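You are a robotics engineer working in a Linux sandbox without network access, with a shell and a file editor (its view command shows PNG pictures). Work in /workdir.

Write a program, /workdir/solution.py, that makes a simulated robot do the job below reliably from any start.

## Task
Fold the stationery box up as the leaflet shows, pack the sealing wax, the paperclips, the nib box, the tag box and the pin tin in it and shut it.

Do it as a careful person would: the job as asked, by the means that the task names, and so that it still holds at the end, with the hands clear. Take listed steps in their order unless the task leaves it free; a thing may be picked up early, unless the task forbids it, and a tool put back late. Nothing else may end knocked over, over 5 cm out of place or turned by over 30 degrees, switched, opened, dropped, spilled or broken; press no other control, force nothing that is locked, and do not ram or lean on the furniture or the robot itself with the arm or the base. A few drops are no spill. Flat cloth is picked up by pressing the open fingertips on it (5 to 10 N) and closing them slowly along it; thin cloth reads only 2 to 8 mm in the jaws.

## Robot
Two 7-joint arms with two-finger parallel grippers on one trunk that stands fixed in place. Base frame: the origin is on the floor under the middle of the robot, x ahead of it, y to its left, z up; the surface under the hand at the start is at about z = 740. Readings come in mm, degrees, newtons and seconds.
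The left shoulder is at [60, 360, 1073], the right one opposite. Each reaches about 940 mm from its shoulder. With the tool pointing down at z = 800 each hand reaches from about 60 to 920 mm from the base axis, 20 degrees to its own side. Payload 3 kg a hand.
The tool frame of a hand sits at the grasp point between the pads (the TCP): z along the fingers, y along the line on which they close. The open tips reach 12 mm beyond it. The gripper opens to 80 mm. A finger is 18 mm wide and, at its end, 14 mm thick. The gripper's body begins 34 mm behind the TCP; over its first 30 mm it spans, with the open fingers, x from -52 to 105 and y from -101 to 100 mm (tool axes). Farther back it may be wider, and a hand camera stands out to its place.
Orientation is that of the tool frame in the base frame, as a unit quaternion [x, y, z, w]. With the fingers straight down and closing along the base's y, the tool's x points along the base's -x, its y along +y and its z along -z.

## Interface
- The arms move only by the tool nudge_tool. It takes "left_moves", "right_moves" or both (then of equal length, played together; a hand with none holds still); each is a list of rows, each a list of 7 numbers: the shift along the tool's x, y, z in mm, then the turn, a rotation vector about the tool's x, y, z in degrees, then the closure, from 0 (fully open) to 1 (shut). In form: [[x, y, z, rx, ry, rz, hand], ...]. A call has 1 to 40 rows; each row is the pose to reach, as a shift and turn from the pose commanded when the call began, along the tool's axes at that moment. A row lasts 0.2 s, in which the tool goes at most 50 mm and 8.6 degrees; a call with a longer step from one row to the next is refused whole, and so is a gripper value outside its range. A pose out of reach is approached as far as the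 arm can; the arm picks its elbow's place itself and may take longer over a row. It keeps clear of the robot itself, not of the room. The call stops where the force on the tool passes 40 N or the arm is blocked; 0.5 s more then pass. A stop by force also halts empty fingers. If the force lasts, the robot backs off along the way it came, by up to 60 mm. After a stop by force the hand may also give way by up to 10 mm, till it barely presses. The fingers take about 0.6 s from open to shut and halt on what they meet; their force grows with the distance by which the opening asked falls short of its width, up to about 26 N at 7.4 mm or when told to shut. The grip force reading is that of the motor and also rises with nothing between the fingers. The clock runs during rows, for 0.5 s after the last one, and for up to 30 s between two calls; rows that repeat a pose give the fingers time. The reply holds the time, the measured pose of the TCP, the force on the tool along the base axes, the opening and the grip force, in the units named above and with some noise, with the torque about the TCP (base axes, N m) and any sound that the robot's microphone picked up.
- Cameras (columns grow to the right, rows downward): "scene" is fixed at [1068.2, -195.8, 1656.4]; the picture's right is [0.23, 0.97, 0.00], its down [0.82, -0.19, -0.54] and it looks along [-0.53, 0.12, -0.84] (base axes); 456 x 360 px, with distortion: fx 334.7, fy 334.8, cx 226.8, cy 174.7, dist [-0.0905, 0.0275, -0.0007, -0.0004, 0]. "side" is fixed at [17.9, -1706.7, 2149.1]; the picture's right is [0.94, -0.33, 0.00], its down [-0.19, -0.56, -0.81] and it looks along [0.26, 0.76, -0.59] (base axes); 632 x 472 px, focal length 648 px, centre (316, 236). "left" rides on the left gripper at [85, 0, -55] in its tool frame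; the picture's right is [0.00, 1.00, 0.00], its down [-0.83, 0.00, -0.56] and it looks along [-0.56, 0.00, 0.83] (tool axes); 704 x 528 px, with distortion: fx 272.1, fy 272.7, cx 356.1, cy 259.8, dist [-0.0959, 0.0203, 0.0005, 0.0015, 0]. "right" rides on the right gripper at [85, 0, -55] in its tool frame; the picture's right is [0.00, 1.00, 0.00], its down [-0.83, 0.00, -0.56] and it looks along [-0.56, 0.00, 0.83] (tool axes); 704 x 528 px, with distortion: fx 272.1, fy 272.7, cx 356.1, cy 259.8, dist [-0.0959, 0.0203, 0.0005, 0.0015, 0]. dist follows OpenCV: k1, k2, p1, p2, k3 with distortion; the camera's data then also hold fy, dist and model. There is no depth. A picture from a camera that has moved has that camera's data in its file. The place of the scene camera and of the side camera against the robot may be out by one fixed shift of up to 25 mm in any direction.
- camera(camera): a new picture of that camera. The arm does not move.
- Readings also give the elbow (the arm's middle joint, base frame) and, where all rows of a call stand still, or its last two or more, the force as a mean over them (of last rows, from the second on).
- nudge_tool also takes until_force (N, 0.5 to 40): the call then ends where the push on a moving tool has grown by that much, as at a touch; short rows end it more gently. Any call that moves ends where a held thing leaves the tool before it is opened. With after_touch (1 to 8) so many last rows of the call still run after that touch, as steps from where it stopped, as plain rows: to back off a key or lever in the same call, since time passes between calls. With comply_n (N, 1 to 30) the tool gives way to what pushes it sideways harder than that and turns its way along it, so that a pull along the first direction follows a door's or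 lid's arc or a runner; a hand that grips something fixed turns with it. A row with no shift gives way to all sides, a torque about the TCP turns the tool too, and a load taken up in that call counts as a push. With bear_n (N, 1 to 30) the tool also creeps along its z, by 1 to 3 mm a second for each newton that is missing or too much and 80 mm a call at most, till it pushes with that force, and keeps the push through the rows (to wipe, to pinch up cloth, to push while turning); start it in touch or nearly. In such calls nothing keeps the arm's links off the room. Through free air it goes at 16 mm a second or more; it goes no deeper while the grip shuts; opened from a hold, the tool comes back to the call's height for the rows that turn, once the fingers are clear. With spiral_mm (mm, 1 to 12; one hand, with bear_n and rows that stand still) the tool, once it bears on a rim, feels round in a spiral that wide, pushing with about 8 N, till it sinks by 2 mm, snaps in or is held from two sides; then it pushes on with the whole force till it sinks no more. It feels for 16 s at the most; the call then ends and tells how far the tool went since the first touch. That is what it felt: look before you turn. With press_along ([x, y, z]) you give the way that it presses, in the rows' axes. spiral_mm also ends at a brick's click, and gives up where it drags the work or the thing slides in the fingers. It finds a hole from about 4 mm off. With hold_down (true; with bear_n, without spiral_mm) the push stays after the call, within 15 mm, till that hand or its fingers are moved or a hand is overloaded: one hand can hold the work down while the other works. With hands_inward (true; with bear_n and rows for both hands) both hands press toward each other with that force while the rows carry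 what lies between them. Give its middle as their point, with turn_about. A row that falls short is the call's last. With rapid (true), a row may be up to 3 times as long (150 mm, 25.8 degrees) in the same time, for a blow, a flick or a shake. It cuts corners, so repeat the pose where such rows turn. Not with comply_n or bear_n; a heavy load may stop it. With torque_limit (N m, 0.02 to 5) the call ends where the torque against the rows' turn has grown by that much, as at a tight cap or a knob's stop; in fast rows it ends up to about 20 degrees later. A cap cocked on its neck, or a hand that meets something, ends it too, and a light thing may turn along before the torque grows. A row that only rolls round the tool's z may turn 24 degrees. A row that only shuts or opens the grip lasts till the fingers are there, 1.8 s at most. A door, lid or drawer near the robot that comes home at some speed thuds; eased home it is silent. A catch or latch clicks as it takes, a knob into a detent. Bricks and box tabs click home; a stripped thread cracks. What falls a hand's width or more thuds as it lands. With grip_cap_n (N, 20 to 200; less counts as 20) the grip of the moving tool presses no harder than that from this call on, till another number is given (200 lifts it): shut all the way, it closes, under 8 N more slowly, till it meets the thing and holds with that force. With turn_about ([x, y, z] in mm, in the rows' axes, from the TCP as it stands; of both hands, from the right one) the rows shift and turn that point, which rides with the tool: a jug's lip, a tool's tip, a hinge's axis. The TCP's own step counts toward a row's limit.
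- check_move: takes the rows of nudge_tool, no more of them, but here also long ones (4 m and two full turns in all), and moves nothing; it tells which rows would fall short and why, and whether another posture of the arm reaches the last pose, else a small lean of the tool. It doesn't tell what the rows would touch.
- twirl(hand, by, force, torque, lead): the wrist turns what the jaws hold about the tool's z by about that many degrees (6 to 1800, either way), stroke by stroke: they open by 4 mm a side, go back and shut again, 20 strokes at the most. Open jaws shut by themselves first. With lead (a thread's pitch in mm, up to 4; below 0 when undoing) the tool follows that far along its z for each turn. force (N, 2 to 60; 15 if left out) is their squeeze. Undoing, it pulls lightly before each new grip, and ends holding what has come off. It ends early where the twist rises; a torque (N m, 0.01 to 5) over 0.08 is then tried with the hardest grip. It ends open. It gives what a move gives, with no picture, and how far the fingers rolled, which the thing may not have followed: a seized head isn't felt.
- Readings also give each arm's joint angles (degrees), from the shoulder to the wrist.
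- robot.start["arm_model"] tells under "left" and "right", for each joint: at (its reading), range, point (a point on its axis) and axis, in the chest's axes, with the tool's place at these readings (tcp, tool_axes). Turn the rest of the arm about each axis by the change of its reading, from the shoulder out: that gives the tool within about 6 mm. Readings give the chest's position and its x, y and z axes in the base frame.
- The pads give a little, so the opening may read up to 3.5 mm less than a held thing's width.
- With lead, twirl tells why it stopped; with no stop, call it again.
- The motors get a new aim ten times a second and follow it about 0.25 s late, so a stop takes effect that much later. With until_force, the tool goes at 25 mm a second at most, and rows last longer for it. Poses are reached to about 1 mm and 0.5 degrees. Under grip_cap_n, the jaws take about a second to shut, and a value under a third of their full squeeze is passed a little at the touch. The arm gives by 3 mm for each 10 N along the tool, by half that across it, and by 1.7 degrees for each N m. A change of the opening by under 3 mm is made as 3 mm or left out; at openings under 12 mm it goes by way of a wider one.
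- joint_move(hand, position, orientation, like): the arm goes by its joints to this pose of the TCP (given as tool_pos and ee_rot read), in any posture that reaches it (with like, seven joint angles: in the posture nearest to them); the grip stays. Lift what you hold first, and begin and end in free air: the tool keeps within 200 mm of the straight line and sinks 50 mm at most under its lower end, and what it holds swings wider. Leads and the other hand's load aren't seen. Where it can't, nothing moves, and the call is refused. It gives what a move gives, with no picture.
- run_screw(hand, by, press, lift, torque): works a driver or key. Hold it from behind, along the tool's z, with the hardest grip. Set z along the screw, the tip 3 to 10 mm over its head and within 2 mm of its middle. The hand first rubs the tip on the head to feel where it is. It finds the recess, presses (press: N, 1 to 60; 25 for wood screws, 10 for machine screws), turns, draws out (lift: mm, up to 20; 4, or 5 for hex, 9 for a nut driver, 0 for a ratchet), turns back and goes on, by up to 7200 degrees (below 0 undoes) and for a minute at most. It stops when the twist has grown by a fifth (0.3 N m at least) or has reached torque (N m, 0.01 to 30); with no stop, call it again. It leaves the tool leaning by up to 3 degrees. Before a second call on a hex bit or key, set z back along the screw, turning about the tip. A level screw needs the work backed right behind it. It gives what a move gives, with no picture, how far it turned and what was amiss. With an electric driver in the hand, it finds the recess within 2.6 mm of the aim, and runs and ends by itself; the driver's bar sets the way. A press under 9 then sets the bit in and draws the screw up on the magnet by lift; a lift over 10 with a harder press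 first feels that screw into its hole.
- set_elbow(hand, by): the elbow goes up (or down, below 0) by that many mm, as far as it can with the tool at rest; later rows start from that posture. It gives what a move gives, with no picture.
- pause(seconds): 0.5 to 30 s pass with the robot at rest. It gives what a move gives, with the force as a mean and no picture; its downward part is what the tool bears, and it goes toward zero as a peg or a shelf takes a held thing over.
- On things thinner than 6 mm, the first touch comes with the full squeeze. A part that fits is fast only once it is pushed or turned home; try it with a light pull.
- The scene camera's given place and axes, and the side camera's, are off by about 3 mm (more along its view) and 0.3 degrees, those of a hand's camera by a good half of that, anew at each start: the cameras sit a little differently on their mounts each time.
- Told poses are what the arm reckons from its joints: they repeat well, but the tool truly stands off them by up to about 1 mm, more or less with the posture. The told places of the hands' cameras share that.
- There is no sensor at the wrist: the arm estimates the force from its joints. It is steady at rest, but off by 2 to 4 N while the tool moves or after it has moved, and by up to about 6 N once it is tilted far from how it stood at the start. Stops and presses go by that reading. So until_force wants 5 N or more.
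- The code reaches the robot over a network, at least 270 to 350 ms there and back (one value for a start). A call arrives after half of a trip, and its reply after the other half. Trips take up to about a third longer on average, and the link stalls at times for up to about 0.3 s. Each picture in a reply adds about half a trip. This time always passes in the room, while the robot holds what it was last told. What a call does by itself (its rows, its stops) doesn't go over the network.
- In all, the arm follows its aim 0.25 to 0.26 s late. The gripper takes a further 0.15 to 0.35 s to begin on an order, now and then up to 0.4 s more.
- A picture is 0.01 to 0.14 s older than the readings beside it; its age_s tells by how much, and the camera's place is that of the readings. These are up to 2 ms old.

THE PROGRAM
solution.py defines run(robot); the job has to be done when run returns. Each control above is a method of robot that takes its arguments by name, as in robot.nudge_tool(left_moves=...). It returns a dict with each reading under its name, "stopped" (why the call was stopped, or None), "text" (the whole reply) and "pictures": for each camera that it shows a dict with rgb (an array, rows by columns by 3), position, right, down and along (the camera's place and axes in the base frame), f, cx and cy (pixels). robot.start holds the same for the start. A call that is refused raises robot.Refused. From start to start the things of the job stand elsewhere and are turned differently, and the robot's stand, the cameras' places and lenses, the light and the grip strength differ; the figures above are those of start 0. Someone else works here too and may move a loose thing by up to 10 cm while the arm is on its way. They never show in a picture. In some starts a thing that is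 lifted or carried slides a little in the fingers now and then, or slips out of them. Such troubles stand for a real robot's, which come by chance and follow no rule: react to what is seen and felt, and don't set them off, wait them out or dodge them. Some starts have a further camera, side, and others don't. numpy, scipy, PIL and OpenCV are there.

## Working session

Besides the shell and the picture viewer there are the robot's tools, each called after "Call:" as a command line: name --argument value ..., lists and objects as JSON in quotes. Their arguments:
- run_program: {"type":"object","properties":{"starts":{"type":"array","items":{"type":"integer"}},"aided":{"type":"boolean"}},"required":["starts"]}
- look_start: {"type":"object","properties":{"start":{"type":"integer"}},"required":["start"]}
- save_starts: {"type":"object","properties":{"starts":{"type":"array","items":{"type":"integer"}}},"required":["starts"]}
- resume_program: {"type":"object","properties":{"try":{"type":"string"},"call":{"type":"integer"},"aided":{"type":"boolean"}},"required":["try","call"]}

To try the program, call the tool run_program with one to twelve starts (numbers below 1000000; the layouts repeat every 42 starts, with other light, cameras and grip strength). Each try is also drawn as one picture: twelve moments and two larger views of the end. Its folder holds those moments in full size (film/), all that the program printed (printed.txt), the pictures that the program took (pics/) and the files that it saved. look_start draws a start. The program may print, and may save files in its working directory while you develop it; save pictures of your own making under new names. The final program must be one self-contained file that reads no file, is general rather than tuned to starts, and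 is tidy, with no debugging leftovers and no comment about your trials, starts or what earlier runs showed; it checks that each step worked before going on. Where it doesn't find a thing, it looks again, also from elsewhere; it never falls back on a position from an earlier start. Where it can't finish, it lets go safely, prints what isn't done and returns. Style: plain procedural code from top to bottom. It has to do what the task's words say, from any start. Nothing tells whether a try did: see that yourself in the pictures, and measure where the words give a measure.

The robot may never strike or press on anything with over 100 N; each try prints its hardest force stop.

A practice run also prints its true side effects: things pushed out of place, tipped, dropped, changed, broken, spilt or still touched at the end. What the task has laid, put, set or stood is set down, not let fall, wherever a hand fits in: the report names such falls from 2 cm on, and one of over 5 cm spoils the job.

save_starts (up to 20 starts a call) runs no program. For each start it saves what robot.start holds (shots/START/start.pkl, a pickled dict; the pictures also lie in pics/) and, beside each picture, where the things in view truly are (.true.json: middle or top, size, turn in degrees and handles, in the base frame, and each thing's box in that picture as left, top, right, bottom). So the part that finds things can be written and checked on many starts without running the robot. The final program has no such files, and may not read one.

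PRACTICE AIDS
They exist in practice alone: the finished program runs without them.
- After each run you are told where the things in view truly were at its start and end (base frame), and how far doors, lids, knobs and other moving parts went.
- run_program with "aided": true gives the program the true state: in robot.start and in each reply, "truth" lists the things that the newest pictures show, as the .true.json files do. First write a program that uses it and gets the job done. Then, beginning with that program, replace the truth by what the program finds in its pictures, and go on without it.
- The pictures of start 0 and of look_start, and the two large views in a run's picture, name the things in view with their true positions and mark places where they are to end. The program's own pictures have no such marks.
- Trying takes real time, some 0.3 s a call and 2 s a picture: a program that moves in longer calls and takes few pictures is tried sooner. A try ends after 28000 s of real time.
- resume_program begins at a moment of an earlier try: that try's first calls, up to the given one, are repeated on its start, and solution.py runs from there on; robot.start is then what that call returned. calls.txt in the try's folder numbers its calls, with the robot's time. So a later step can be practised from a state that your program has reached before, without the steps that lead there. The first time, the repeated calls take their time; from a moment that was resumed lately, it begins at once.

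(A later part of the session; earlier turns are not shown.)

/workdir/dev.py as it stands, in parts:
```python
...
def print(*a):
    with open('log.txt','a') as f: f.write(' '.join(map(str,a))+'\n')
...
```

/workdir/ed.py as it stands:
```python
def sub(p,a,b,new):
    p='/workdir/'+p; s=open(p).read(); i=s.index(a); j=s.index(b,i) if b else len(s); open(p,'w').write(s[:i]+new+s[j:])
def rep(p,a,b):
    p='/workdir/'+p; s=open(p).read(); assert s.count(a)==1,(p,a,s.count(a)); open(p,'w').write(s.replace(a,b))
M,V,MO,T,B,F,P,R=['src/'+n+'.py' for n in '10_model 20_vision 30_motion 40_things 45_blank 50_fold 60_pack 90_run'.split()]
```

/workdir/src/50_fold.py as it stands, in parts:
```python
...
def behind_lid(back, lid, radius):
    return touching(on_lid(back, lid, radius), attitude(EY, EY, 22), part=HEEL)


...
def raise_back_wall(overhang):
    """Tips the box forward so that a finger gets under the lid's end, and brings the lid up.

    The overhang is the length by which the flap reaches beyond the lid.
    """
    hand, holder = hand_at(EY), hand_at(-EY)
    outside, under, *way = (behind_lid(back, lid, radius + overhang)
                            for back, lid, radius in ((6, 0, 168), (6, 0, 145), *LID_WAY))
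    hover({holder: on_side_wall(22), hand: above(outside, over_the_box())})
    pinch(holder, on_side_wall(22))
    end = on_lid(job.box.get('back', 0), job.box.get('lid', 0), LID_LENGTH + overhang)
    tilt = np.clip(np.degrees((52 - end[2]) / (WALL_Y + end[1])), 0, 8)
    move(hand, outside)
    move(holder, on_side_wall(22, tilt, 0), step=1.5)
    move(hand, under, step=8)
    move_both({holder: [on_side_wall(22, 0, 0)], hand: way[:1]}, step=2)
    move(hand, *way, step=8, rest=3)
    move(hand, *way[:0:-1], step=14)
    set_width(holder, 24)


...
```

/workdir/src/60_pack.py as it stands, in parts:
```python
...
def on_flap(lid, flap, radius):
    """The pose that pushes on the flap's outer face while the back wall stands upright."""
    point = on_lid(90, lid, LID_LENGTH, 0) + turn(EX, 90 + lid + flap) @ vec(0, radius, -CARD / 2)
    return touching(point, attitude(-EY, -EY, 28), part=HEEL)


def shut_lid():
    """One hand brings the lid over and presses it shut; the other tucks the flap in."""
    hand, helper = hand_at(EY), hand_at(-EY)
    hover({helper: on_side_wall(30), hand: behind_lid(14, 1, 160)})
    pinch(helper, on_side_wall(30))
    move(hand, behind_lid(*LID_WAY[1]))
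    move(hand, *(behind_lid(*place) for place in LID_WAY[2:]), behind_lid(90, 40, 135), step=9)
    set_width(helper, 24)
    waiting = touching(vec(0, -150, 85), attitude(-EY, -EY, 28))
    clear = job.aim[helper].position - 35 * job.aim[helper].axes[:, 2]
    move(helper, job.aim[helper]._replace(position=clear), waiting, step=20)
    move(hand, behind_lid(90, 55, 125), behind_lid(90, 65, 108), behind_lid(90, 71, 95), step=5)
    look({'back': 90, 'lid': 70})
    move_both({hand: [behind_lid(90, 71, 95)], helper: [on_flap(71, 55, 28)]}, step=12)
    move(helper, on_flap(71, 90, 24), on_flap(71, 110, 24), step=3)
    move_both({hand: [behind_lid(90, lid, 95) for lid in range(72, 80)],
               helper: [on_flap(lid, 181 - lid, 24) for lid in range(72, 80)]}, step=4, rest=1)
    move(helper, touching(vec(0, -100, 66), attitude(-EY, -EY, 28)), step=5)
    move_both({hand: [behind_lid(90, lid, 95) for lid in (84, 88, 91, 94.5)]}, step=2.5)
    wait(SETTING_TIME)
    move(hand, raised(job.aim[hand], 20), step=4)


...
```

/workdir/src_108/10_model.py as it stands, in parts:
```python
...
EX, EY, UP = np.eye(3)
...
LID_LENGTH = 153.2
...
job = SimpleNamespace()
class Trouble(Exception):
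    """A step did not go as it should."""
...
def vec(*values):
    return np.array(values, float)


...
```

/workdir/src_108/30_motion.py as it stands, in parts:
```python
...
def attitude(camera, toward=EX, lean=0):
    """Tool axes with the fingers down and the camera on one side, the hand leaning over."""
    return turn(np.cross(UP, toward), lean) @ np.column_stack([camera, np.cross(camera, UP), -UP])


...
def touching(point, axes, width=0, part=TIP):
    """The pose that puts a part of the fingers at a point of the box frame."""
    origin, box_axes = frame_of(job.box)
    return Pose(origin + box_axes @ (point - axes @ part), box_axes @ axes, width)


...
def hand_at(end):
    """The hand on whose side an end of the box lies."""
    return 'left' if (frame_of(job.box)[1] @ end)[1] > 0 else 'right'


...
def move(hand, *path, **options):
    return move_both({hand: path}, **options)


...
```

```bash
cd /workdir; d=$(ls -d runs/11* | tail -1); echo $d; tail -n +6 $d/log.txt | grep -v -E "go_home|reach_edge|>pinch|MARK" | cut -c1-140
```

```text
runs/112_start296
  271 602s <lambda>>_ |l [96.6 -45.4 89.5] F[ 0 -1  0] w24 |r [0.9 344.8 88.5] F[2 0 1] | be+=84
LOOK 273 562.6 70.7 178.3 ERR 0.5 -0.7 -0.2 0.2s
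  274 605s <lambda>>_ |l [96.6 -46.7 67.6] F[ 0 -1  1] w24 | 
  275 607s <lambda>>_ |l [96.9 -46.4 33.2] F[-1 -1  0] w24 | side-=89
  276 610s <lambda>>_ |l [96.7 -46.4 33.6] F[0 0 0] w3 | 
  277 612s <lambda>>_ |r [-0.2 343.7 23.2] F[1 1 0] | 
    TRUE 562.3 71.2 178.2 lid=0 flap=0 [('', 2.0), ('lid', 2.0), ('lid flap', 2.0)]
  279 614s <lambda>>_ |l [96.8 -50.9 37.6] F[ 0  1 -1] w3 | tilt=7
    TRUE 562.5 71.0 177.9 tilt=7 lid=-0 flap=0 [('', 12.0), ('lid', 33.0), ('lid flap', 42.0)]
  281 616s <lambda>>_ |r [-0.6 321.3 21.5] F[0 2 0] | 
    TRUE 562.6 71.8 178.2 tilt=7 lid=-0 flap=0 [('', 12.0), ('lid', 33.0), ('lid flap', 42.0)]
  283 619s <lambda>>_ |l [96.3 -46.2 33.3] F[-1 -1  0] w3 |r [-0.3 316.8 43.6] F[ 2  0 -1] | lid=8
    TRUE 562.8 70.7 178.6 lid=8 flap=1 [('', 2.0), ('lid', 31.0), ('lid flap', 58.0)]
  285 629s <lambda>>_ |r [-0.5 95.5 213.2] F[2 1 0] | be+=88 lid=30
  286 632s <lambda>>_ |r [-0.0 26.0 209.1] F[4 1 1] | lid=28
    TRUE 562.8 70.7 178.6 lid=28 flap=1 [('', 2.0), ('lid', 120.0), ('lid flap', 209.0)]
  288 639s <lambda>>_ |r [-0.5 303.0 81.4] F[2 0 2] | be+=85 lid=12
    TRUE 562.6 70.8 178.2 lid=12 flap=1 [('', 2.0), ('lid', 86.0), ('lid flap', 158.0)]
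  290 641s <lambda>>_ |l [96.3 -46.3 33.2] F[-1  0 -1] w24 | 
  291 646s <lambda>>_ |l [27.5 -159.3 252.8] F[-1  0  0] w80 |r [13.1 301.7 253.2] F[0 0 1] w80 | 
  292 647s <lambda>>_ |l [27.5 -159.1 252.6] F[-1  0  0] w80 |r [13.0 301.6 253.1] F[0 0 1] w80 | 
LOOK 294 562.3 71.8 178.4 back=34 lid=14 ERR -0.3 1.0 0.1 lid=2 0.6s
  295 655s <lambda>>_ |l [-0.2 108.3 88.2] F[0 0 0] w80 | be-=86 back=35
LOOK 297 562.5 70.7 178.3 ERR -0.2 -0.2 0.1 0.6s
  298 661s <lambda>>_ |l [-0.4 114.7 17.3] F[0 0 1] w80 | 562.6 68.6 178.2 tilt=12 be+=84 back=23 lid=10
  299 663s <lambda>>_ |l [-0.9 115.9 8.0] F[-1  0  3] w80 | back=13 lid=7
  300 666s <lambda>>_ |l [-0.5 116.1 3.3] F[ 3 -4 22] w80 | back=0 lid=0
  301 667s <lambda>>_ |l [-0.5 116.1 3.2] F[ 5 -6 27] w80 | 
  302 679s press_lid_back>wait |l [-0.7 116.3 3.2] F[ 5 -6 26] w80 |r [13.3 301.2 253.5] F[1 0 1] w80 | 
  303 687s <lambda>>_ |l [26.6 -159.4 252.3] F[ 0 -1  0] w80 |r [13.3 301.0 253.0] F[1 0 2] w80 | 562.3 70.2 178.2 lid=3
  304 688s <lambda>>_ |l [26.7 -159.3 252.1] F[ 0 -1  0] w80 |r [13.4 301.0 253.1] F[1 0 2] w80 | 
LOOK 306 562.0 70.8 178.3 back=1 lid=5 ERR -0.3 0.6 0.0 lid=1 0.5s
  307 694s <lambda>>_ |l [50.7 155.4 88.3] F[ 0 -1  0] w80 |r [-147.6 240.4 89.2] F[1 0 2] | back=2
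LOOK 309 563.2 71.6 178.2 ERR 0.8 1.5 -0.1 0.4s
  310 697s <lambda>>_ |l [50.2 155.2 9.9] F[0 1 0] w80 | 
  311 700s <lambda>>_ |l [49.8 155.0 6.1] F[ 8 -3 22] w80 | tilt=4 lid=2
  312 703s <lambda>>_ |r [-146.7 240.4 12.1] F[1 1 3] | 
  313 704s <lambda>>_ |r [-147.2 240.0 3.6] F[ 3 -1  5] | 
  314 706s <lambda>>_ |r [-139.3 242.3 4.1] F[-9  2  0] | 
  315 708s <lambda>>_ |r [-139.2 242.3 4.1] F[-9  2  0] | 
  316 710s <lambda>>_ |r [-131.4 243.1 25.7] F[-6  3  2] | wing-=33
  317 712s <lambda>>_ |r [-143.7 240.3 31.0] F[2 0 0] | wing-=12
LOOK 319 563.9 69.3 177.8 wing-=11 ERR 0.3 0.2 0.2 wing-=-1 0.5s
  320 715s <lambda>>_ |r [-146.9 240.5 11.0] F[ 2 -1  0] | 
  321 717s <lambda>>_ |r [-147.3 240.4 3.6] F[1 1 2] | 
  322 719s <lambda>>_ |r [-138.9 241.4 6.0] F[-7 -1  2] | wing-=16
  323 725s <lambda>>_ |r [-72.4 240.0 17.7] F[ 2 -1  6] | wing-=157
  324 731s fold_up>wait |l [49.5 153.9 6.0] F[ 7 -3 22] w80 |r [-72.4 240.0 17.5] F[ 2 -1  6] | 564.1 69.1 177.7
  325 733s <lambda>>_ |r [-143.4 240.7 32.0] F[ 1 -2  1] | wing-=93
  326 738s <lambda>>_ |l [29.9 -160.0 252.9] F[-1  0  0] w80 |r [12.2 298.7 252.6] F[ 1 -1  0] w80 | lid=4
  327 740s <lambda>>_ |l [29.9 -159.9 252.8] F[0 0 0] w80 |r [12.2 298.6 252.7] F[ 1 -1  0] w80 | 
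LOOK 329 563.2 70.4 177.8 wing-=95 back=4 lid=6 ERR -0.5 0.7 -0.1 wing-=2 lid=2 0.7s
  330 748s <lambda>>_ |l [-22.0 115.0 87.7] F[ 0 -1  0] w80 |r [146.9 241.3 88.0] F[1 0 2] | back=5
LOOK 332 563.4 69.9 177.6 ERR -0.1 0.3 -0.2 0.4s
  333 751s <lambda>>_ |l [-20.2 115.6 6.1] F[-1  0  0] w80 | 
  334 754s <lambda>>_ |l [-20.2 116.7 3.2] F[ 5 -5 20] w80 | back=0 lid=-0
  335 756s <lambda>>_ |l [-20.2 116.7 3.2] F[ 7 -6 25] w80 | 
  336 758s <lambda>>_ |r [146.5 241.4 14.1] F[2 0 1] | 
  337 760s <lambda>>_ |r [147.1 241.2 5.7] F[ 2 -1  2] | 
  338 762s <lambda>>_ |r [137.5 241.7 5.6] F[10  2  2] | 565.6 68.1 177.6
  339 764s <lambda>>_ |r [136.4 242.0 5.4] F[11  3  3] | 
  340 766s <lambda>>_ |r [129.8 242.8 25.7] F[10  3  0] | wing+=28
  341 767s <lambda>>_ |r [144.0 241.2 34.6] F[ 2 -1  1] | wing+=8
LOOK 343 566.0 68.7 177.9 wing+=10 ERR -0.3 0.6 -0.3 wing+=1 0.5s
  344 771s <lambda>>_ |r [147.6 241.0 13.6] F[2 0 1] | 
  345 772s <lambda>>_ |r [147.1 241.0 5.4] F[2 0 1] | 
  346 775s <lambda>>_ |r [138.5 241.0 6.1] F[11  1  3] | 
  347 781s <lambda>>_ |r [71.4 239.9 18.8] F[ 4 -2  6] | wing+=156
  348 787s fold_up>wait |l [-21.0 116.5 3.3] F[-3 -1 20] w80 |r [71.3 239.9 18.6] F[ 3 -2  5] | 
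  349 790s <lambda>>_ |r [143.9 241.4 35.6] F[1 1 1] | wing+=93
  350 797s <lambda>>_ |l [30.7 -160.8 253.2] F[-1  0  0] w80 |r [14.4 299.7 252.2] F[1 0 1] w80 | lid=3
  351 798s <lambda>>_ |l [30.7 -160.6 253.1] F[0 0 0] w80 |r [14.4 299.7 252.2] F[1 0 1] w80 | 
LOOK 353 565.1 69.1 178.1 wing+=91 back=2 lid=4 ERR -0.2 0.4 0.1 wing+=-1 lid=0 0.7s
  354 804s <lambda>>_ |l [0.6 154.6 86.7] F[ 0 -1  0] w80 |r [-12.6 337.7 88.6] F[1 0 2] | back=2
LOOK 356 566.7 68.1 177.9 ERR 1.3 -0.5 -0.1 0.3s
  357 807s <lambda>>_ |l [-0.4 155.5 9.7] F[ 0 -2  1] w80 | 
  358 811s <lambda>>_ |l [-0.5 155.5 4.8] F[ 6 -5 22] w80 | 
  359 812s <lambda>>_ |l [-0.5 155.6 4.7] F[ 7 -6 24] w80 | 
  360 814s <lambda>>_ |r [-13.3 338.5 11.3] F[0 0 2] | 
  361 816s <lambda>>_ |r [-13.7 337.8 3.4] F[6 0 9] | 
  362 818s <lambda>>_ |r [-12.9 331.6 3.5] F[ 1 10  2] | 
  363 820s <lambda>>_ |r [-14.0 331.1 3.8] F[ 1 11  2] | 
  364 822s <lambda>>_ |r [-13.9 322.6 26.9] F[1 9 4] | flap=36
  365 824s <lambda>>_ |r [-13.4 335.0 32.5] F[ 1 -1  1] | flap=13
LOOK 367 567.3 68.0 177.9 flap=12 ERR 1.6 -0.2 -0.3 flap=-1 0.4s
  368 827s <lambda>>_ |r [-13.5 337.6 11.6] F[ 1 -1  1] | 
  369 829s <lambda>>_ |r [-13.6 338.5 3.6] F[1 0 5] | 
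  370 830s <lambda>>_ |r [-14.0 330.2 4.5] F[1 9 3] | 
  371 836s <lambda>>_ |r [-14.1 271.1 28.5] F[1 2 4] | flap=133
  372 842s fold_up>wait |l [-0.2 155.6 4.7] F[ 6 -6 24] w80 |r [-14.1 271.1 28.4] F[1 1 4] | 
  373 844s <lambda>>_ |r [-13.6 334.7 33.6] F[1 0 2] | flap=78
  374 849s <lambda>>_ |l [34.0 -161.8 252.5] F[-1  0  0] w80 |r [16.2 299.0 253.0] F[ 2 -1  2] w80 | 
  375 850s <lambda>>_ |l [34.1 -161.5 252.4] F[-1 -1  0] w80 |r [16.2 299.1 252.9] F[ 2 -1  2] w80 | 
LOOK 377 565.0 69.2 178.1 flap=78 back=9 lid=-2 ERR -0.5 0.5 0.1 flap=0 lid=-6 0.8s
  378 856s <lambda>>_ |l [96.7 -46.3 88.0] F[0 0 0] w24 |r [-0.9 305.5 89.1] F[2 0 1] | 
LOOK 380 565.5 68.1 178.1 ERR -0.1 -0.8 -0.1 0.5s
  381 860s <lambda>>_ |l [95.9 -45.4 68.6] F[0 0 0] w24 | 
  382 862s <lambda>>_ |l [96.4 -45.3 33.1] F[0 0 1] w24 | 
  383 864s <lambda>>_ |l [96.2 -45.5 33.1] F[-1  0  1] w3 | 
  384 866s <lambda>>_ |r [0.3 303.4 18.9] F[3 0 2] | 
    TRUE 566.1 68.3 177.9 lid=4 flap=78 [('', 2.0), ('lid', 19.0), ('lid flap', 51.0)]
  386 868s <lambda>>_ |l [96.3 -48.5 36.3] F[0 0 0] w3 | 
    TRUE 566.1 68.9 177.7 tilt=5 lid=4 flap=78 [('', 9.0), ('lid', 36.0), ('lid flap', 69.0)]
  388 870s <lambda>>_ |r [0.6 280.0 16.5] F[2 0 1] | 
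    TRUE 566.1 69.3 177.9 tilt=5 lid=4 flap=78 [('', 9.0), ('lid', 36.0), ('lid flap', 70.0)]
  390 873s <lambda>>_ |l [96.2 -45.8 33.4] F[-1 -1  0] w3 |r [-0.1 277.0 35.7] F[3 0 0] | lid=6
    TRUE 565.7 69.3 178.4 lid=6 flap=78 [('', 2.0), ('lid', 33.0), ('lid flap', 75.0)]
  392 882s <lambda>>_ |r [1.3 55.1 172.5] F[2 1 1] | be+=89 lid=20
  393 884s <lambda>>_ |r [1.5 41.3 172.2] F[2 1 3] | 
    TRUE 566.3 69.2 178.2 lid=21 flap=78 [('', 2.0), ('lid', 121.0), ('lid flap', 189.0)]
  395 890s <lambda>>_ |r [0.5 265.7 66.6] F[3 0 1] | be+=86 lid=8
    TRUE 566.2 68.8 178.1 lid=8 flap=78 [('', 2.0), ('lid', 89.0), ('lid flap', 161.0)]
  397 893s <lambda>>_ |l [96.2 -45.8 33.6] F[ 0 -1  0] w24 | 
  398 898s <lambda>>_ |l [30.1 -161.0 253.2] F[0 0 0] w80 |r [15.8 299.1 252.5] F[1 0 2] w80 | 
  399 898s <lambda>>_ |l [30.2 -161.0 253.0] F[0 0 0] w80 |r [16.1 298.7 252.3] F[2 0 1] w80 | 
LOOK 401 565.6 69.6 178.1 back=39 lid=8 ERR -0.6 0.8 0.1 lid=0 0.6s
  402 902s <lambda>>_ |l [31.0 -160.0 253.4] F[0 0 0] w80 |r [16.2 300.1 253.6] F[ 3 -1  1] w80 | 
  403 903s <lambda>>_ |l [31.0 -160.0 253.3] F[0 0 0] w80 |r [16.1 300.0 253.4] F[ 3 -1  1] w80 | 
LOOK 405 565.9 69.6 178.2 ERR -0.2 0.8 0.2 0.5s
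  406 909s <lambda>>_ |l [96.4 -45.8 89.6] F[0 1 0] w24 |r [-0.5 293.0 88.3] F[2 0 2] | 
LOOK 408 565.8 68.1 178.0 ERR -0.4 -0.7 -0.0 0.5s
  409 912s <lambda>>_ |l [97.2 -46.5 67.1] F[1 1 1] w24 | 
  410 914s <lambda>>_ |l [96.7 -46.5 32.3] F[ 2 -1  0] w24 | 
  411 917s <lambda>>_ |l [96.7 -46.5 32.4] F[ 1 -1  0] w3 | 
  412 919s <lambda>>_ |r [-0.3 266.4 67.0] F[2 2 2] | 
  413 927s <lambda>>_ |r [0.3 4.2 150.7] F[2 1 2] | be+=90 lid=39
  414 929s <lambda>>_ |l [96.6 -46.7 32.5] F[2 0 0] w24 | 566.7 72.3 178.4
  415 933s <lambda>>_ |l [0.2 -150.3 84.7] F[1 1 0] | 566.0 74.3 178.6 back=90 lid=37
  416 937s <lambda>>_ |r [-0.3 1.0 79.2] F[3 1 3] | 566.9 68.1 178.5 lid=71
LOOK 418 566.7 67.4 178.2 back=75 lid=64 ERR 0.6 -1.2 -0.4 back=-16 lid=-6 0.8s
  419 941s <lambda>>_ |l [-0.2 -94.6 79.7] F[ 0 -1  0] |r [0.3 0.6 78.9] F[2 1 3] | 
  420 943s <lambda>>_ |l [0.2 -72.5 70.6] F[ 0 -2  1] | 566.9 61.6 177.9 lid=73 flap=95
  421 946s <lambda>>_ |l [0.2 -78.2 50.8] F[-1  0  2] |r [-0.3 -2.8 75.8] F[ 8  7 21] | 
  422 948s <lambda>>_ |l [1.0 -99.6 65.8] F[0 0 0] | 
  423 950s <lambda>>_ |r [-2.3 -5.1 74.8] F[ 3 -1  3] | 568.6 65.3 178.2 roll=87 inner=92 lid=76 flap=78
   ! 423 ['stopped in row 6 (right hand): the force on the tool passed its limit at 40 N (the readings are from after the stop); the command
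  424 952s _>wait |l [0.2 -100.0 65.3] F[1 0 0] |r [-2.4 -4.3 75.2] F[ 2 -1  3] | 
A step broke off: stopped in row 6 (right hand): the force on the tool passed its limit at 40 N (the readings are from after the stop); the 
  425 957s <lambda>>_ |l [31.9 -161.2 253.2] F[ 0 -1  0] w80 |r [18.2 298.9 252.2] F[1 0 1] w80 | 569.0 86.2 177.1 lid=43
  426 958s <lambda>>_ |l [32.0 -161.2 253.1] F[ 0 -1  0] w80 |r [18.2 298.7 252.2] F[2 0 1] w80 | 
  427 962s shut_box>wait |l [32.0 -161.2 253.2] F[ 0 -1  0] w80 |r [18.2 298.7 252.2] F[2 0 1] w80 | 
LOOK 429 568.8 87.0 177.1 back=47 lid=43 ERR -0.2 0.9 0.0 lid=1 0.7s
  430 968s <lambda>>_ |l [95.9 -46.7 90.0] F[ 0  0 -1] w24 |r [-0.2 290.9 88.9] F[ 3 -1  1] | be+=87 back=49
LOOK 432 569.2 85.5 177.0 ERR 0.1 -0.8 -0.2 0.5s
  433 971s <lambda>>_ |l [97.4 -46.0 68.0] F[1 0 0] w24 | 
  434 972s <lambda>>_ |l [97.5 -46.0 32.8] F[1 0 1] w24 | 
  435 975s <lambda>>_ |l [97.4 -46.1 33.0] F[ 1 -1  1] w3 | 
  436 977s <lambda>>_ |r [0.9 268.2 66.6] F[1 0 1] | 
  437 985s <lambda>>_ |r [0.4 5.1 151.6] F[2 1 3] | be+=89 lid=58
  438 987s <lambda>>_ |l [97.4 -46.0 33.0] F[ 0 -1  0] w24 | 
  439 991s <lambda>>_ |l [0.3 -149.2 83.7] F[ 1  1 -1] | back=75
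  440 996s <lambda>>_ |r [1.0 1.0 79.5] F[2 0 3] | 567.7 84.3 176.8 side-=91 back=86 lid=77 wing+=90
LOOK 442 568.2 83.2 176.6 back=78 lid=60 ERR 0.6 -1.1 -0.3 back=-8 lid=-16 0.7s
  443 999s <lambda>>_ |l [0.1 -93.5 79.0] F[ 1 -1  0] |r [0.4 1.1 79.7] F[3 0 4] | 
  444 1002s <lambda>>_ |l [0.5 -71.1 70.1] F[-1 -1  1] | 567.2 76.3 176.4 flap=86
  445 1004s <lambda>>_ |l [-0.2 -79.4 51.2] F[-1 -5  3] |r [0.4 -2.4 76.8] F[ 9  5 22] | back=89
  446 1006s <lambda>>_ |l [0.7 -99.4 65.4] F[0 0 0] | 
  447 1008s <lambda>>_ |r [0.6 -4.5 75.1] F[1 0 3] | flap=76
   ! 447 ['stopped in row 6 (right hand): the force on the tool passed its limit at 42 N (the readings are from after the stop); the command
  448 1010s _>wait |l [0.3 -99.3 64.9] F[ 1  0 -1] |r [0.2 -3.8 76.4] F[2 0 3] | 
A step broke off: stopped in row 6 (right hand): the force on the tool passed its limit at 42 N (the readings are from after the stop); the 
  449 1016s <lambda>>_ |l [37.1 -144.8 253.0] F[-1  0  0] w80 |r [8.9 315.8 253.3] F[ 1 -1  1] w80 | 575.3 178.7 176.8 be+=87 lid=46
  450 1017s <lambda>>_ |l [37.2 -144.8 253.0] F[-1  0  0] w80 |r [9.0 315.7 253.2] F[ 1 -1  1] w80 | 
  451 1020s shut_box>wait |l [37.2 -144.8 253.0] F[-1  0  0] w80 |r [9.0 315.7 253.2] F[ 1 -1  1] w80 | 
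LOOK 453 575.2 182.2 176.7 back=45 lid=50 ERR -0.1 3.4 -0.1 lid=5 1.2s
  454 1027s <lambda>>_ |l [96.8 -45.4 89.4] F[0 0 1] w24 |r [0.3 291.5 88.4] F[ 3 -1  2] | back=51
LOOK 456 575.5 178.0 176.4 ERR 0.5 -0.5 -0.2 0.6s
  457 1030s <lambda>>_ |l [96.1 -46.7 67.8] F[0 0 0] w24 | 
  458 1032s <lambda>>_ |l [96.1 -46.6 32.5] F[-1  0  1] w24 | 
  459 1034s <lambda>>_ |l [96.2 -46.6 32.6] F[ 0 -1  2] w3 | 
  460 1036s <lambda>>_ |r [0.2 266.9 66.7] F[2 1 3] | 
  461 1044s <lambda>>_ |r [1.1 4.0 149.9] F[1 0 4] | be+=90 lid=59 wing-=91
  462 1046s <lambda>>_ |l [96.4 -46.8 32.6] F[-1  0  0] w24 | 
  463 1050s <lambda>>_ |l [-0.5 -150.4 86.0] F[0 0 0] | 576.1 180.3 176.5 back=75
  464 1054s <lambda>>_ |r [0.5 0.5 77.3] F[1 0 3] | 576.1 175.7 176.4 side+=91 back=86 lid=78
LOOK 466 576.2 174.8 176.3 back=85 lid=80 ERR 0.2 -0.9 -0.1 back=-1 lid=2 0.8s
  467 1058s <lambda>>_ |l [-0.3 -95.1 79.8] F[ 0  0 -1] |r [1.4 0.6 77.3] F[ 2 -1  2] | 576.3 173.8 176.6
  468 1060s <lambda>>_ |l [-0.7 -72.2 71.5] F[ 0 -1  1] | 576.1 169.3 176.5 flap=83
  469 1063s <lambda>>_ |l [-0.4 -80.7 51.9] F[ 0 -5  3] |r [0.7 -3.9 76.6] F[ 8  6 22] | back=90 lid=74 flap=88
  470 1065s <lambda>>_ |l [-0.1 -100.3 67.5] F[1 0 0] | 
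  471 1067s <lambda>>_ |r [-0.6 -5.4 74.2] F[2 0 2] | 577.1 171.3 176.5 lid=77 flap=75
   ! 471 ['stopped in row 6 (right hand): the force on the tool passed its limit at 40 N (the readings are from after the stop); the command
  472 1068s _>wait |l [-0.5 -100.4 66.8] F[1 0 0] |r [-0.7 -5.5 75.4] F[3 0 2] | 
A step broke off: stopped in row 6 (right hand): the force on the tool passed its limit at 40 N (the readings are from after the stop); the 
  473 1074s <lambda>>_ |l [39.6 -52.6 253.0] F[-1 -2  0] w80 |r [9.8 407.1 253.5] F[1 0 1] w80 | 577.9 188.0 175.4 be+=88 lid=45
  474 1075s <lambda>>_ |l [39.6 -52.7 253.0] F[-1 -2  0] w80 |r [9.9 407.0 253.4] F[1 0 1] w80 | 
  476 1081s shut_box>wait |l [39.9 -52.8 253.1] F[-1 -1  0] w80 |r [9.8 406.6 252.8] F[ 1 -1  2] w80 | 
LOOK 478 577.7 190.5 175.4 back=46 lid=47 ERR -0.2 2.5 -0.1 lid=2 0.6s
  479 1086s <lambda>>_ |l [95.8 -46.1 89.6] F[ 1 -1  0] w24 |r [-0.3 292.3 88.4] F[2 0 1] | back=49
LOOK 481 578.2 186.9 175.1 ERR 0.4 -0.9 -0.2 0.6s
  482 1090s <lambda>>_ |l [96.9 -45.8 67.7] F[0 0 0] w24 | 
  483 1091s <lambda>>_ |l [97.1 -46.1 33.0] F[0 0 0] w24 | 
  484 1094s <lambda>>_ |l [97.3 -46.1 32.7] F[0 0 0] w3 | tilt=1
  485 1096s <lambda>>_ |r [-0.0 266.8 66.7] F[2 0 1] | 
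  486 1104s <lambda>>_ |r [-3.7 6.8 156.7] F[-3  9 14] | 580.1 194.3 177.9 be+=91 lid=59 wing-=90
  487 1106s <lambda>>_ |l [96.4 -45.8 32.7] F[-1  0 -1] w24 | 578.1 187.9 175.2
  488 1110s <lambda>>_ |l [0.2 -149.5 84.7] F[0 0 0] | back=75
  489 1114s <lambda>>_ |r [1.0 0.5 77.2] F[2 0 3] | 578.0 183.9 175.1 back=86 lid=78
LOOK 491 578.4 182.9 174.6 back=85 lid=80 ERR 0.3 -1.0 -0.5 back=-1 lid=2 0.7s
  492 1118s <lambda>>_ |l [-0.1 -93.6 79.4] F[0 0 0] |r [0.3 0.7 78.2] F[ 3 -1  3] | 579.0 181.4 175.0
  493 1120s <lambda>>_ |l [0.3 -71.8 71.2] F[ 0 -2  0] | 578.8 176.8 174.9 flap=84
  494 1123s <lambda>>_ |l [0.3 -79.4 51.6] F[ 0 -4  2] |r [0.8 -4.0 77.0] F[ 7  5 23] | back=90 lid=74 flap=89
  495 1125s <lambda>>_ |l [0.6 -98.5 66.3] F[ 0  0 -1] | 
  496 1127s <lambda>>_ |r [-0.6 -7.1 75.4] F[1 0 2] | 579.5 180.0 174.7 lid=77 flap=78
   ! 496 ['stopped in row 6 (right hand): the force on the tool passed its limit at 40 N (the readings are from after the stop); the command
  497 1129s _>wait |l [0.3 -99.5 65.4] F[ 0  0 -1] |r [-0.8 -6.6 76.2] F[2 0 2] | 
A step broke off: stopped in row 6 (right hand): the force on the tool passed its limit at 40 N (the readings are from after the stop); the 
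  498 1134s <lambda>>_ |l [42.3 -43.4 253.3] F[ 0 -2  0] w80 |r [-1.6 415.7 253.4] F[-1  0  1] w80 | 581.0 196.5 173.7 be+=88 lid=45
  499 1135s <lambda>>_ |l [42.4 -43.5 253.4] F[ 0 -2  0] w80 |r [-1.6 415.7 253.3] F[0 0 1] w80 | 
  500 1139s shut_box>wait |l [42.4 -43.5 253.4] F[ 0 -2  0] w80 |r [-1.6 415.7 253.4] F[-1 -1  1] w80 | 
LOOK 502 581.5 199.3 173.9 back=46 lid=47 ERR 0.5 2.8 0.2 lid=2 0.6s
Traceback (most recent call last):
  File "solution.py", line 1731, in run
    main()
    ~~~~^^
  File "solution.py", line 1754, in main
    shut_box()
    ~~~~~~~~^^
  File "solution.py", line 1589, in shut_box
    raise Trouble('the lid does not stay shut')
<run_path>.Trouble: the lid does not stay shut
```

```bash
cd /workdir
cat > shuts.py <<'E'
import sys,glob,re
for pat in sys.argv[1:]:
  for d in sorted(glob.glob(f'runs/{pat}_*')):
    L=open(d+'/log.txt').read().split('\n')
    for i,l in enumerate(L):
        if l.startswith('LOOK') and i+3<len(L) and 'attempt>shut_lid' in L[i-1]:
            a,b=L[i+2],L[i+3]
            print(d[5:], '|',a.split('|')[-1].strip(),'|',re.findall(r'F\[[^]]*\]',b),b.split('|')[-1].strip())
E
python shuts.py 106 107 108
```

```text
106_start126 | ~ 468 sealing wax free [525.0 -77.0 12.0 0.0] was [525.0 -73.0 12.0 0.0] | [] ~ 468 paperclips free [526.0 -32.0 13.0 0.0] was [526.0 -29.0 13.0 0.0]
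106_start138 | flap=108 | ['F[1 2 2]', 'F[ 1 -2  5]'] lid=82 flap=100
106_start153 | flap=106 | ['F[0 0 1]', 'F[1 0 4]'] back=89 lid=82 flap=94
106_start159 | flap=109 | ['F[-1  0  3]', 'F[ 2 -4  5]'] lid=83 flap=95
106_start169 | flap=105 | ['F[ 1 -3  1]', 'F[ 1  1 -1]'] lid=82 flap=96
106_start226 | flap=105 | ['F[0 1 1]', 'F[-1 -1  4]'] lid=82 flap=95
106_start229 | flap=109 | ['F[ 1 -3  5]', 'F[0 2 2]'] lid=82 flap=98
106_start241 | flap=108 | ['F[0 0 4]', 'F[ 2 -4  3]'] lid=81 flap=100
106_start252 | lid=76 flap=103 | ['F[0 0 3]', 'F[ 0 -1  7]'] back=87 lid=86 flap=91
106_start256 | flap=110 | ['F[-2  0  2]', 'F[ 1 -5  7]'] lid=81 flap=99
106_start260 | flap=110 | ['F[0 3 2]', 'F[ 1 -5  3]'] lid=83 flap=98
106_start264 | flap=106 | ['F[1 1 2]', 'F[ 1 -3  5]'] lid=82 flap=95
107_start237 | ~ 565 sealing wax free [567.0 -82.0 12.0 0.0] was [564.0 -78.0 12.0 0.0] | [] ~ 565 paperclips free [565.0 -35.0 13.0 0.0] was [562.0 -31.0 13.0 0.0]
107_start247 | flap=110 | ['F[0 1 0]', 'F[ 0 -5  6]'] back=88 lid=83 flap=96
107_start250 | flap=105 | ['F[0 1 1]', 'F[ 0 -1  2]'] lid=81 flap=95
107_start271 | flap=112 | ['F[ 0 -5  6]', 'F[-1  1  3]'] 579.0 66.3 -179.3 lid=82 flap=98
107_start273 | lid=76 flap=106 | ['F[ 1 -1  5]', 'F[-1 -3  4]'] back=87 lid=86 flap=91
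107_start275 | flap=108 | ['F[0 2 1]', 'F[ 0 -1  2]'] lid=83 flap=97
107_start278 | flap=107 | ['F[ 1 -1  3]', 'F[ 0 -3  3]'] lid=83 flap=94
107_start280 | flap=108 | ['F[0 1 3]', 'F[ 3 -4  4]'] back=89 lid=83 flap=96
107_start283 | lid=74 flap=104 | ['F[1 2 5]', 'F[-1  1  3]'] lid=83 flap=94
107_start286 | flap=110 | ['F[ 0 -3  3]', 'F[-1  0  4]'] lid=82 flap=98
107_start289 | flap=109 | ['F[-3  4  3]', 'F[ 0 -2  3]'] lid=83 flap=98
107_start292 | lid=74 flap=104 | ['F[-2 -2  3]', 'F[-1 -3  6]'] lid=84 flap=93
108_start296 | flap=112 | ['F[ 0 -3  4]', 'F[1 0 3]'] lid=80 flap=100
108_start297 | flap=109 | ['F[1 0 2]', 'F[ 0 -4  3]'] lid=81 flap=99
108_start299 | flap=104 | ['F[1 0 1]', 'F[ 1 -2  3]'] lid=83 flap=94
108_start300 | flap=109 | ['F[ 1 -6  3]', 'F[-2  0  4]'] lid=81 flap=99
108_start301 | flap=106 | ['F[0 1 2]', 'F[ 1 -2  5]'] back=88 lid=84 flap=94
108_start303 | flap=108 | ['F[ 2 -4  3]', 'F[-2  0  2]'] lid=82 flap=97
108_start304 | flap=110 | ['F[0 1 2]', 'F[-1 -4  3]'] lid=82 flap=97
108_start305 | flap=108 | ['F[ 2 -3  2]', 'F[2 0 0]'] lid=82 flap=95
108_start307 | flap=108 | ['F[-1  2  3]', 'F[ 0 -1  4]'] lid=82 flap=96
108_start308 | flap=109 | ['F[ 1 -5  4]', 'F[1 0 0]'] lid=81 flap=99
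108_start309 | lid=74 flap=108 | ['F[-1  2 -1]', 'F[ 1 -2  5]'] back=88 lid=84 flap=93
108_start311 | ~ 497 tag box free [628.0 -79.0 12.0 0.0] was [627.0 -76.0 12.0 0.0] | ['F[ 0 -4  1]'] flap=110
```

```bash
cd /workdir; for d in 106_start126 107_start237 108_start311; do echo $d; grep -v "^   [~=]" runs/$d/log.txt | grep -E "shut_lid|^LOOK" | tail -12 | head -9 | cut -c1-170; done
```

```text
106_start126
  463 1029s shut_lid>set_width |r [-96.5 -46.6 32.8] F[0 1 3] w24 g0 | 560.1 -74.4 1.5
  464 1032s attempt>shut_lid |r [0.2 -150.0 84.2] F[-2  1  2] | 
  465 1037s attempt>shut_lid |l [1.0 1.4 78.7] F[-2  0  2] | back=90 lid=71
LOOK 467 560.4 -74.3 1.5 back=89 lid=72 ERR 0.2 -0.1 -0.1 back=-1 lid=1 0.8s
  468 1040s attempt>shut_lid |l [0.6 0.7 79.6] F[-2 -1  2] |r [-0.1 -95.0 79.8] F[ 0 -1  2] | 561.3 -76.3 1.0
  469 1043s attempt>shut_lid |r [0.3 -72.8 70.8] F[-1 -3  1] | flap=111
  470 1046s attempt>shut_lid |l [0.5 -2.8 66.4] F[-1  2  2] |r [1.4 -79.4 52.0] F[-1 -3  7] | lid=81 flap=100
  471 1048s attempt>shut_lid |r [0.1 -100.3 65.2] F[1 1 1] | flap=96
  472 1051s attempt>shut_lid |l [0.9 -4.8 51.1] F[-8  4 21] | lid=92 flap=88
107_start237
  560 1270s shut_lid>set_width |r [-95.7 -46.2 32.8] F[ 0 -2  4] w24 g0 | 
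  561 1274s attempt>shut_lid |r [0.2 -150.2 84.8] F[-2 -1  0] | 
  562 1278s attempt>shut_lid |l [0.2 1.3 79.8] F[-2  1  0] | back=90 lid=70
LOOK 564 603.7 -76.7 6.0 back=92 lid=67 ERR 1.8 -0.6 -0.4 back=2 lid=-3 0.8s
  565 1282s attempt>shut_lid |l [-0.2 0.3 80.0] F[-1  0 -1] |r [0.0 -94.8 79.3] F[-1 -4  2] | 604.7 -79.0 6.0
  566 1285s attempt>shut_lid |r [0.8 -72.3 70.5] F[-1 -6  2] | flap=110
  567 1288s attempt>shut_lid |l [0.3 -2.2 67.4] F[-1  1  0] |r [1.0 -79.5 52.4] F[ 0 -6  9] | back=89 lid=82 flap=97
  568 1290s attempt>shut_lid |r [-0.1 -100.1 65.2] F[-1 -1  2] | flap=94
  569 1293s attempt>shut_lid |l [0.3 -5.2 51.1] F[-8  5 19] | back=90 lid=92 flap=88
108_start311
  492 1126s shut_lid>set_width |r [-96.6 -46.0 33.0] F[ 0 -1  1] w24 g0 | 
  493 1130s attempt>shut_lid |r [-0.3 -149.9 84.7] F[-3  0  0] | 
  494 1134s attempt>shut_lid |l [0.0 -0.1 79.2] F[-1  0  4] | back=90 lid=71
LOOK 496 578.1 -69.8 1.0 back=89 lid=71 ERR 0.2 -0.1 0.2 back=-0 lid=0 0.8s
  497 1138s attempt>shut_lid |l [0.4 0.8 79.3] F[0 2 2] |r [-0.4 -94.9 79.2] F[-1 -1  0] | 578.8 -71.3 1.0
  498 1141s attempt>shut_lid |r [-0.0 -72.9 70.8] F[ 0 -4  1] | flap=110
  499 1144s attempt>shut_lid |l [0.2 -2.7 66.5] F[1 1 5] |r [0.3 -79.4 52.1] F[-2 -2  3] | lid=81 flap=99
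  500 1146s attempt>shut_lid |r [-0.6 -99.7 65.6] F[-1  0  0] | flap=95
  501 1149s attempt>shut_lid |l [0.6 -5.4 50.9] F[-5  4 20] | lid=92 flap=88
```

```bash
cd /workdir; python - <<'E'
from ed import *
rep(P,'''    move(helper, on_flap(71, 90, 24), on_flap(71, 110, 24), step=3)
''','''    move(helper, on_flap(71, 90, 24), on_flap(71, 110, 24), step=3)
    unloaded = job.reply[hand + '_force'][2]
''')
rep(P,'''    move(helper, touching(vec(0, -100, 66), attitude(-EY, -EY, 28)), step=5)
''','''    if job.reply[hand + '_force'][2] - unloaded > 12:
        raise Trouble('the flap or a wing has landed on a wall')
    move(helper, touching(vec(0, -100, 66), attitude(-EY, -EY, 28)), step=5)
''')
rep(F,'''    The overhang is the length by which the flap reaches beyond the lid.
    """
    hand, holder = hand_at(EY), hand_at(-EY)
    outside, under, *way = (behind_lid(back, lid, radius + overhang)
''','''    A flat flap lengthens the lid by an overhang, and the lid's own crease then gives more.
    """
    hand, holder = hand_at(EY), hand_at(-EY)
    outside, under, *way = (behind_lid(back, lid * (1 + overhang / LID_LENGTH), radius + overhang)
''')
E
./build.py; cat brief.sh
```

```text
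#!/bin/bash
for d in $(ls -d /workdir/runs/* | sort -V | tail -${1:-1}); do echo "## $d"; grep -E "${2:-^   [!~]|MARK|Trying|broke off|Stopped|Error|Refused|HELD|MISSING|folded,|failed}" $d/log.txt | sed -e 's/approached as far as the arm can//' -e 's/; the commanded pose.*//' -e 's/ \[[-0-9 ]*\] \[[-0-9 ]*\]$//' | cut -c1-170 | awk '/^MARK/{printf "%s:%s ",$2,substr($4,1,5);m=1;next}{if(m)print "";m=0;print}'; echo; done
```

Call:
run_program --starts '[329,335,336,338,342,344,349,353,358,362,372,376]' --aided true

```text
start 329: the program ran to its end; ended at 1545 s after 724 calls; force stops 0; side effects: none; picture: runs/113_start329/film.png
truly, at the start (base frame, mm): stationery box middle [543.0, 69.0, 741.0], turned 15.0 degrees; sealing wax middle [586.0, -227.0, 749.0], turned -172.0 degrees; stationery box inside top [542.0, 71.0, 743.0], turned 15.0 degrees; paperclips middle [473.0, -306.0, 750.0], turned 79.0 degrees; nib box middle [682.0, 392.0, 749.0], turned 21.0 degrees; tag box middle [442.0, 454.0, 749.0], turned -63.0 degrees; pin tin middle [719.0, -206.0, 750.0], turned 129.0 degrees; stationery box right lid wing middle [594.0, 301.0, 741.0], turned to 0.0 degrees (shut 90.0, open 0.0); stationery box lid flap middle [462.0, 361.0, 741.0], turned to 0.0 degrees (shut 90.0, open 0.0); stationery box lid middle [488.0, 268.0, 741.0], turned to -0.0 degrees (shut 90.0, open 0.0); stationery box right back ear middle [631.0, 203.0, 741.0], turned to 0.0 degrees (shut 90.0, open 0.0); stationery box back wall middle [515.0, 171.0, 741.0], turned to -0.0 degrees (shut 90.0, open 0.0); stationery box inner wall middle [585.0, -85.0, 741.0], turned to -0.0 degrees (shut 90.0, open 0.0); stationery box wall top middle [578.0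, -59.0, 741.0], turned to -0.0 degrees (shut 90.0, open 0.0); stationery box left lid wing middle [381.0, 242.0, 741.0], turned to 0.0 degrees (shut 90.0, open 0.0); stationery box front wall middle [571.0, -33.0, 741.0], turned to -0.0 degrees (shut 90.0, open 0.0)
truly, at the end (base frame, mm): stationery box middle [590.0, -346.0, 741.0], turned 13.0 degrees; sealing wax middle [795.0, -510.0, 749.0], turned -174.0 degrees; stationery box inside top [590.0, -345.0, 743.0], turned 13.0 degrees; paperclips middle [395.0, -514.0, 750.0], turned 79.0 degrees; nib box middle [682.0, 392.0, 749.0], turned 21.0 degrees; tag box middle [442.0, 454.0, 749.0], turned -63.0 degrees; pin tin middle [789.0, -365.0, 750.0], turned 129.0 degrees; stationery box lid flap middle [542.0, -130.0, 910.0], turned to -0.4 degrees (shut 90.0, open 0.0); stationery box lid middle [554.0, -185.0, 832.0], turned to 16.8 degrees (shut 90.0, open 0.0); stationery box left lid wing middle [446.0, -207.0, 835.0], turned to 0.1 degrees (shut 90.0, open 0.0); stationery box right lid wing middle [661.0, -159.0, 835.0], turned to 0.1 degrees (shut 90.0, open 0.0); stationery box left back ear middle [505.0, -283.0, 765.0], turned to 85.8 degrees (shut 90.0, open 0.0); stationery box back wall middle [568.0, -248.0, 756.0], turned to 36.9 degrees (shut 90.0, open 0.0); stationery box right back ear middle [641.0, -254.0, 766.0], turned to 87.8 degrees (shut 90.0, open 0.0); stationery box left side middle [496.0, -367.0, 766.0], turned to 90.1 degrees (shut 90.0, open 0.0); stationery box right side middle [685.0, -325.0, 766.0], turned to 89.0 degrees (shut 90.0, open 0.0)
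truly, parts that move: stationery box right lid wing turns from 90 (shut) to 0 (open) degrees: 0 at the start, 0 to 0.1 on the way, 0.1 at the end; stationery box lid flap turns from 90 (shut) to 0 (open) degrees: 0 at the start, -0.5 to 2.5 on the way, -0.4 at the end; stationery box lid turns from 90 (shut) to 0 (open) degrees: -0 at the start, -0.5 to 37.9 on the way, 16.8 at the end; stationery box right back ear turns from 90 (shut) to 0 (open) degrees: 0 at the start, -36.6 to 149.6 on the way, 87.8 at the end; stationery box back wall turns from 90 (shut) to 0 (open) degrees: -0 at the start, -0.9 to 55.7 on the way, 36.9 at the end; stationery box inner wall turns from 90 (shut) to 0 (open) degrees: -0 at the start, -0 to 112.7 on the way, 99.2 at the end; stationery box wall top turns from 90 (shut) to 0 (open) degrees: -0 at the start, -0.1 to 97.7 on the way, 79.8 at the end; stationery box left lid wing turns from 90 (shut) to 0 (open) degrees: 0 at the start, 0 to 0.1 on the way, 0.1 at the end

start 335: the program ran to its end; ended at 1268 s after 554 calls; force stops 0; side effects: none; picture: runs/113_start335/film.png
truly, at the start (base frame, mm): stationery box middle [609.0, 134.0, 741.0], turned 33.0 degrees; sealing wax middle [605.0, -112.0, 749.0], turned 175.0 degrees; stationery box inside top [609.0, 135.0, 743.0], turned 33.0 degrees; paperclips middle [722.0, -248.0, 750.0], turned -2.0 degrees; nib box middle [733.0, 405.0, 749.0], turned -106.0 degrees; tag box middle [572.0, 518.0, 749.0], turned -72.0 degrees; pin tin middle [579.0, -299.0, 750.0], turned 105.0 degrees; stationery box back wall middle [551.0, 222.0, 741.0], turned to -0.0 degrees (shut 90.0, open 0.0); stationery box lid middle [496.0, 306.0, 741.0],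 turned to -0.0 degrees (shut 90.0, open 0.0); stationery box right back ear middle [653.0, 288.0, 741.0], turned to 0.0 degrees (shut 90.0, open 0.0); stationery box left front ear middle [568.0, -22.0, 741.0], turned to -0.0 degrees (shut 90.0, open 0.0); stationery box right lid wing middle [587.0, 369.0, 741.0], turned to 0.0 degrees (shut 90.0, open 0.0); stationery box left back ear middle [451.0, 156.0, 741.0], turned to 0.0 degrees (shut 90.0, open 0.0); stationery box left lid wing middle [402.0, 248.0, 741.0], turned to 0.0 degrees (shut 90.0, open 0.0); stationery box right side middle [710.0, 200.0, 741.0], turned to 0.0 degrees (shut 90.0, open 0.0); stationery box lid flap middle [444.0, 386.0, 741.0], turned to 0.0 degrees (shut 90.0, open 0.0)
truly, at the end (base frame, mm): stationery box middle [585.0, -72.0, 741.0], turned 0.0 degrees; sealing wax middle [547.0, -71.0, 752.0], turned 179.0 degrees; stationery box inside top [585.0, -70.0, 743.0], turned 0.0 degrees; paperclips middle [549.0, -25.0, 753.0], turned 0.0 degrees; nib box middle [546.0, -115.0, 752.0], turned 179.0 degrees; tag box middle [633.0, -81.0, 752.0], turned -1.0 degrees; pin tin middle [628.0, -30.0, 753.0], turned 153.0 degrees; stationery box wall top middle [584.0, -150.0, 790.0], turned to 80.0 degrees (shut 90.0, open 0.0); stationery box lid flap middle [585.0, -142.0, 777.0], turned to 88.9 degrees (shut 90.0, open 0.0); stationery box left front ear middle [517.0, -150.0, 766.0], turned to 89.6 degrees (shut 90.0, open 0.0); stationery box front wall middle [584.0, -154.0, 766.0], turned to 89.5 degrees (shut 90.0, open 0.0); stationery box inner wall middle [584.0, -146.0, 767.0], turned to 99.1 degrees (shut 90.0, open 0.0); stationery box lid middle [585.0, -64.0,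 793.0], turned to 90.2 degrees (shut 90.0, open 0.0); stationery box right front ear middle [652.0, -150.0, 766.0], turned to 89.6 degrees (shut 90.0, open 0.0); stationery box left lid wing middle [494.0, -68.0, 775.0], turned to 92.6 degrees (shut 90.0, open 0.0); stationery box left side middle [488.0, -71.0, 766.0], turned to 89.7 degrees (shut 90.0, open 0.0)
truly, parts that move: stationery box back wall turns from 90 (shut) to 0 (open) degrees: -0 at the start, -0 to 90.5 on the way, 87.2 at the end; stationery box lid turns from 90 (shut) to 0 (open) degrees: -0 at the start, -0.5 to 91.9 on the way, 90.2 at the end; stationery box right back ear turns from 90 (shut) to 0 (open) degrees: 0 at the start, -42 to 147.7 on the way, 86.8 at the end; stationery box left front ear turns from 90 (shut) to 0 (open) degrees: -0 at the start, -26.5 to 148.6 on the way, 89.6 at the end; stationery box right lid wing turns from 90 (shut) to 0 (open) degrees: 0 at the start, 0 to 157.9 on the way, 92.9 at the end; stationery box left back ear turns from 90 (shut) to 0 (open) degrees: 0 at the start, -31.2 to 147.2 on the way, 85.7 at the end; stationery box left lid wing turns from 90 (shut) to 0 (open) degrees: 0 at the start, 0 to 157.4 on the way, 92.6 at the end; stationery box right side turns from 90 (shut) to 0 (open) degrees: 0 at the start, 0 to 150 on the way, 88.8 at the end

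start 336: the program ran to its end; ended at 1646 s after 770 calls; force stops 0; side effects: none; picture: runs/113_start336/film.png
truly, at the start (base frame, mm): stationery box middle [556.0, -35.0, 741.0], turned -8.0 degrees; sealing wax middle [571.0, -381.0, 749.0], turned -118.0 degrees; stationery box inside top [556.0, -33.0, 743.0], turned -8.0 degrees; paperclips middle [728.0, -227.0, 750.0], turned -100.0 degrees; nib box middle [554.0, 385.0, 749.0], turned 87.0 degrees; tag box middle [782.0, 302.0, 749.0], turned -51.0 degrees; pin tin middle [695.0, -416.0, 750.0], turned -120.0 degrees; stationery box lid middle [586.0, 169.0, 741.0], turned to 0.0 degrees (shut 90.0, open 0.0); stationery box lid flap middle [599.0, 264.0, 741.0], turned to 0.0 degrees (shut 90.0, open 0.0); stationery box left lid wing middle [477.0, 188.0, 741.0], turned to 0.0 degrees (shut 90.0, open 0.0); stationery box inner wall middle [532.0, -193.0, 741.0], turned to 0.0 degrees (shut 90.0, open 0.0); stationery box right lid wing middle [695.0, 156.0, 741.0], turned to 0.0 degrees (shut 90.0, open 0.0); stationery box back wall middle [571.0, 70.0, 741.0], turned to -0.0 degrees (shut 90.0, open 0.0); stationery box wall top middle [536.0, -166.0, 741.0], turned to -0.0 degrees (shut 90.0, open 0.0); stationery box left back ear middle [452.0, 87.0, 741.0], turned to 0.0 degrees (shut 90.0, open 0.0); stationery box right front ear middle [659.0, -158.0, 741.0], turned to -0.0 degrees (shut 90.0, open 0.0)
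truly, at the end (base frame, mm): stationery box middle [495.0, -451.0, 741.0], turned -11.0 degrees; sealing wax middle [815.0, -280.0, 749.0], turned -116.0 degrees; stationery box inside top [496.0, -449.0, 743.0], turned -11.0 degrees; paperclips middle [750.0, -250.0, 750.0], turned -100.0 degrees; nib box middle [554.0, 385.0, 749.0], turned 87.0 degrees; tag box middle [782.0, 302.0, 749.0], turned -51.0 degrees; pin tin middle [709.0, -149.0, 750.0], turned -119.0 degrees; stationery box lid flap middle [538.0, -228.0, 907.0], turned to -0.3 degrees (shut 90.0, open 0.0); stationery box lid middle [527.0, -288.0, 832.0], turned to 10.4 degrees (shut 90.0, open 0.0); stationery box right lid wing middle [636.0, -307.0, 835.0], turned to 0.1 degrees (shut 90.0, open 0.0); stationery box left lid wing middle [419.0, -265.0, 835.0], turned to 0.0 degrees (shut 90.0, open 0.0); stationery box back wall middle [514.0, -353.0, 757.0], turned to 40.6 degrees (shut 90.0, open 0.0); stationery box right back ear middle [579.0, -385.0, 766.0], turned to 85.4 degrees (shut 90.0, open 0.0); stationery box left back ear middle [442.0, -360.0, 765.0], turned to 86.2 degrees (shut 90.0, open 0.0); stationery box right side middle [591.0, -469.0, 766.0], turned to 88.8 degrees (shut 90.0, open 0.0); stationery box left side middle [401.0, -433.0, 766.0], turned to 90.1 degrees (shut 90.0, open 0.0)
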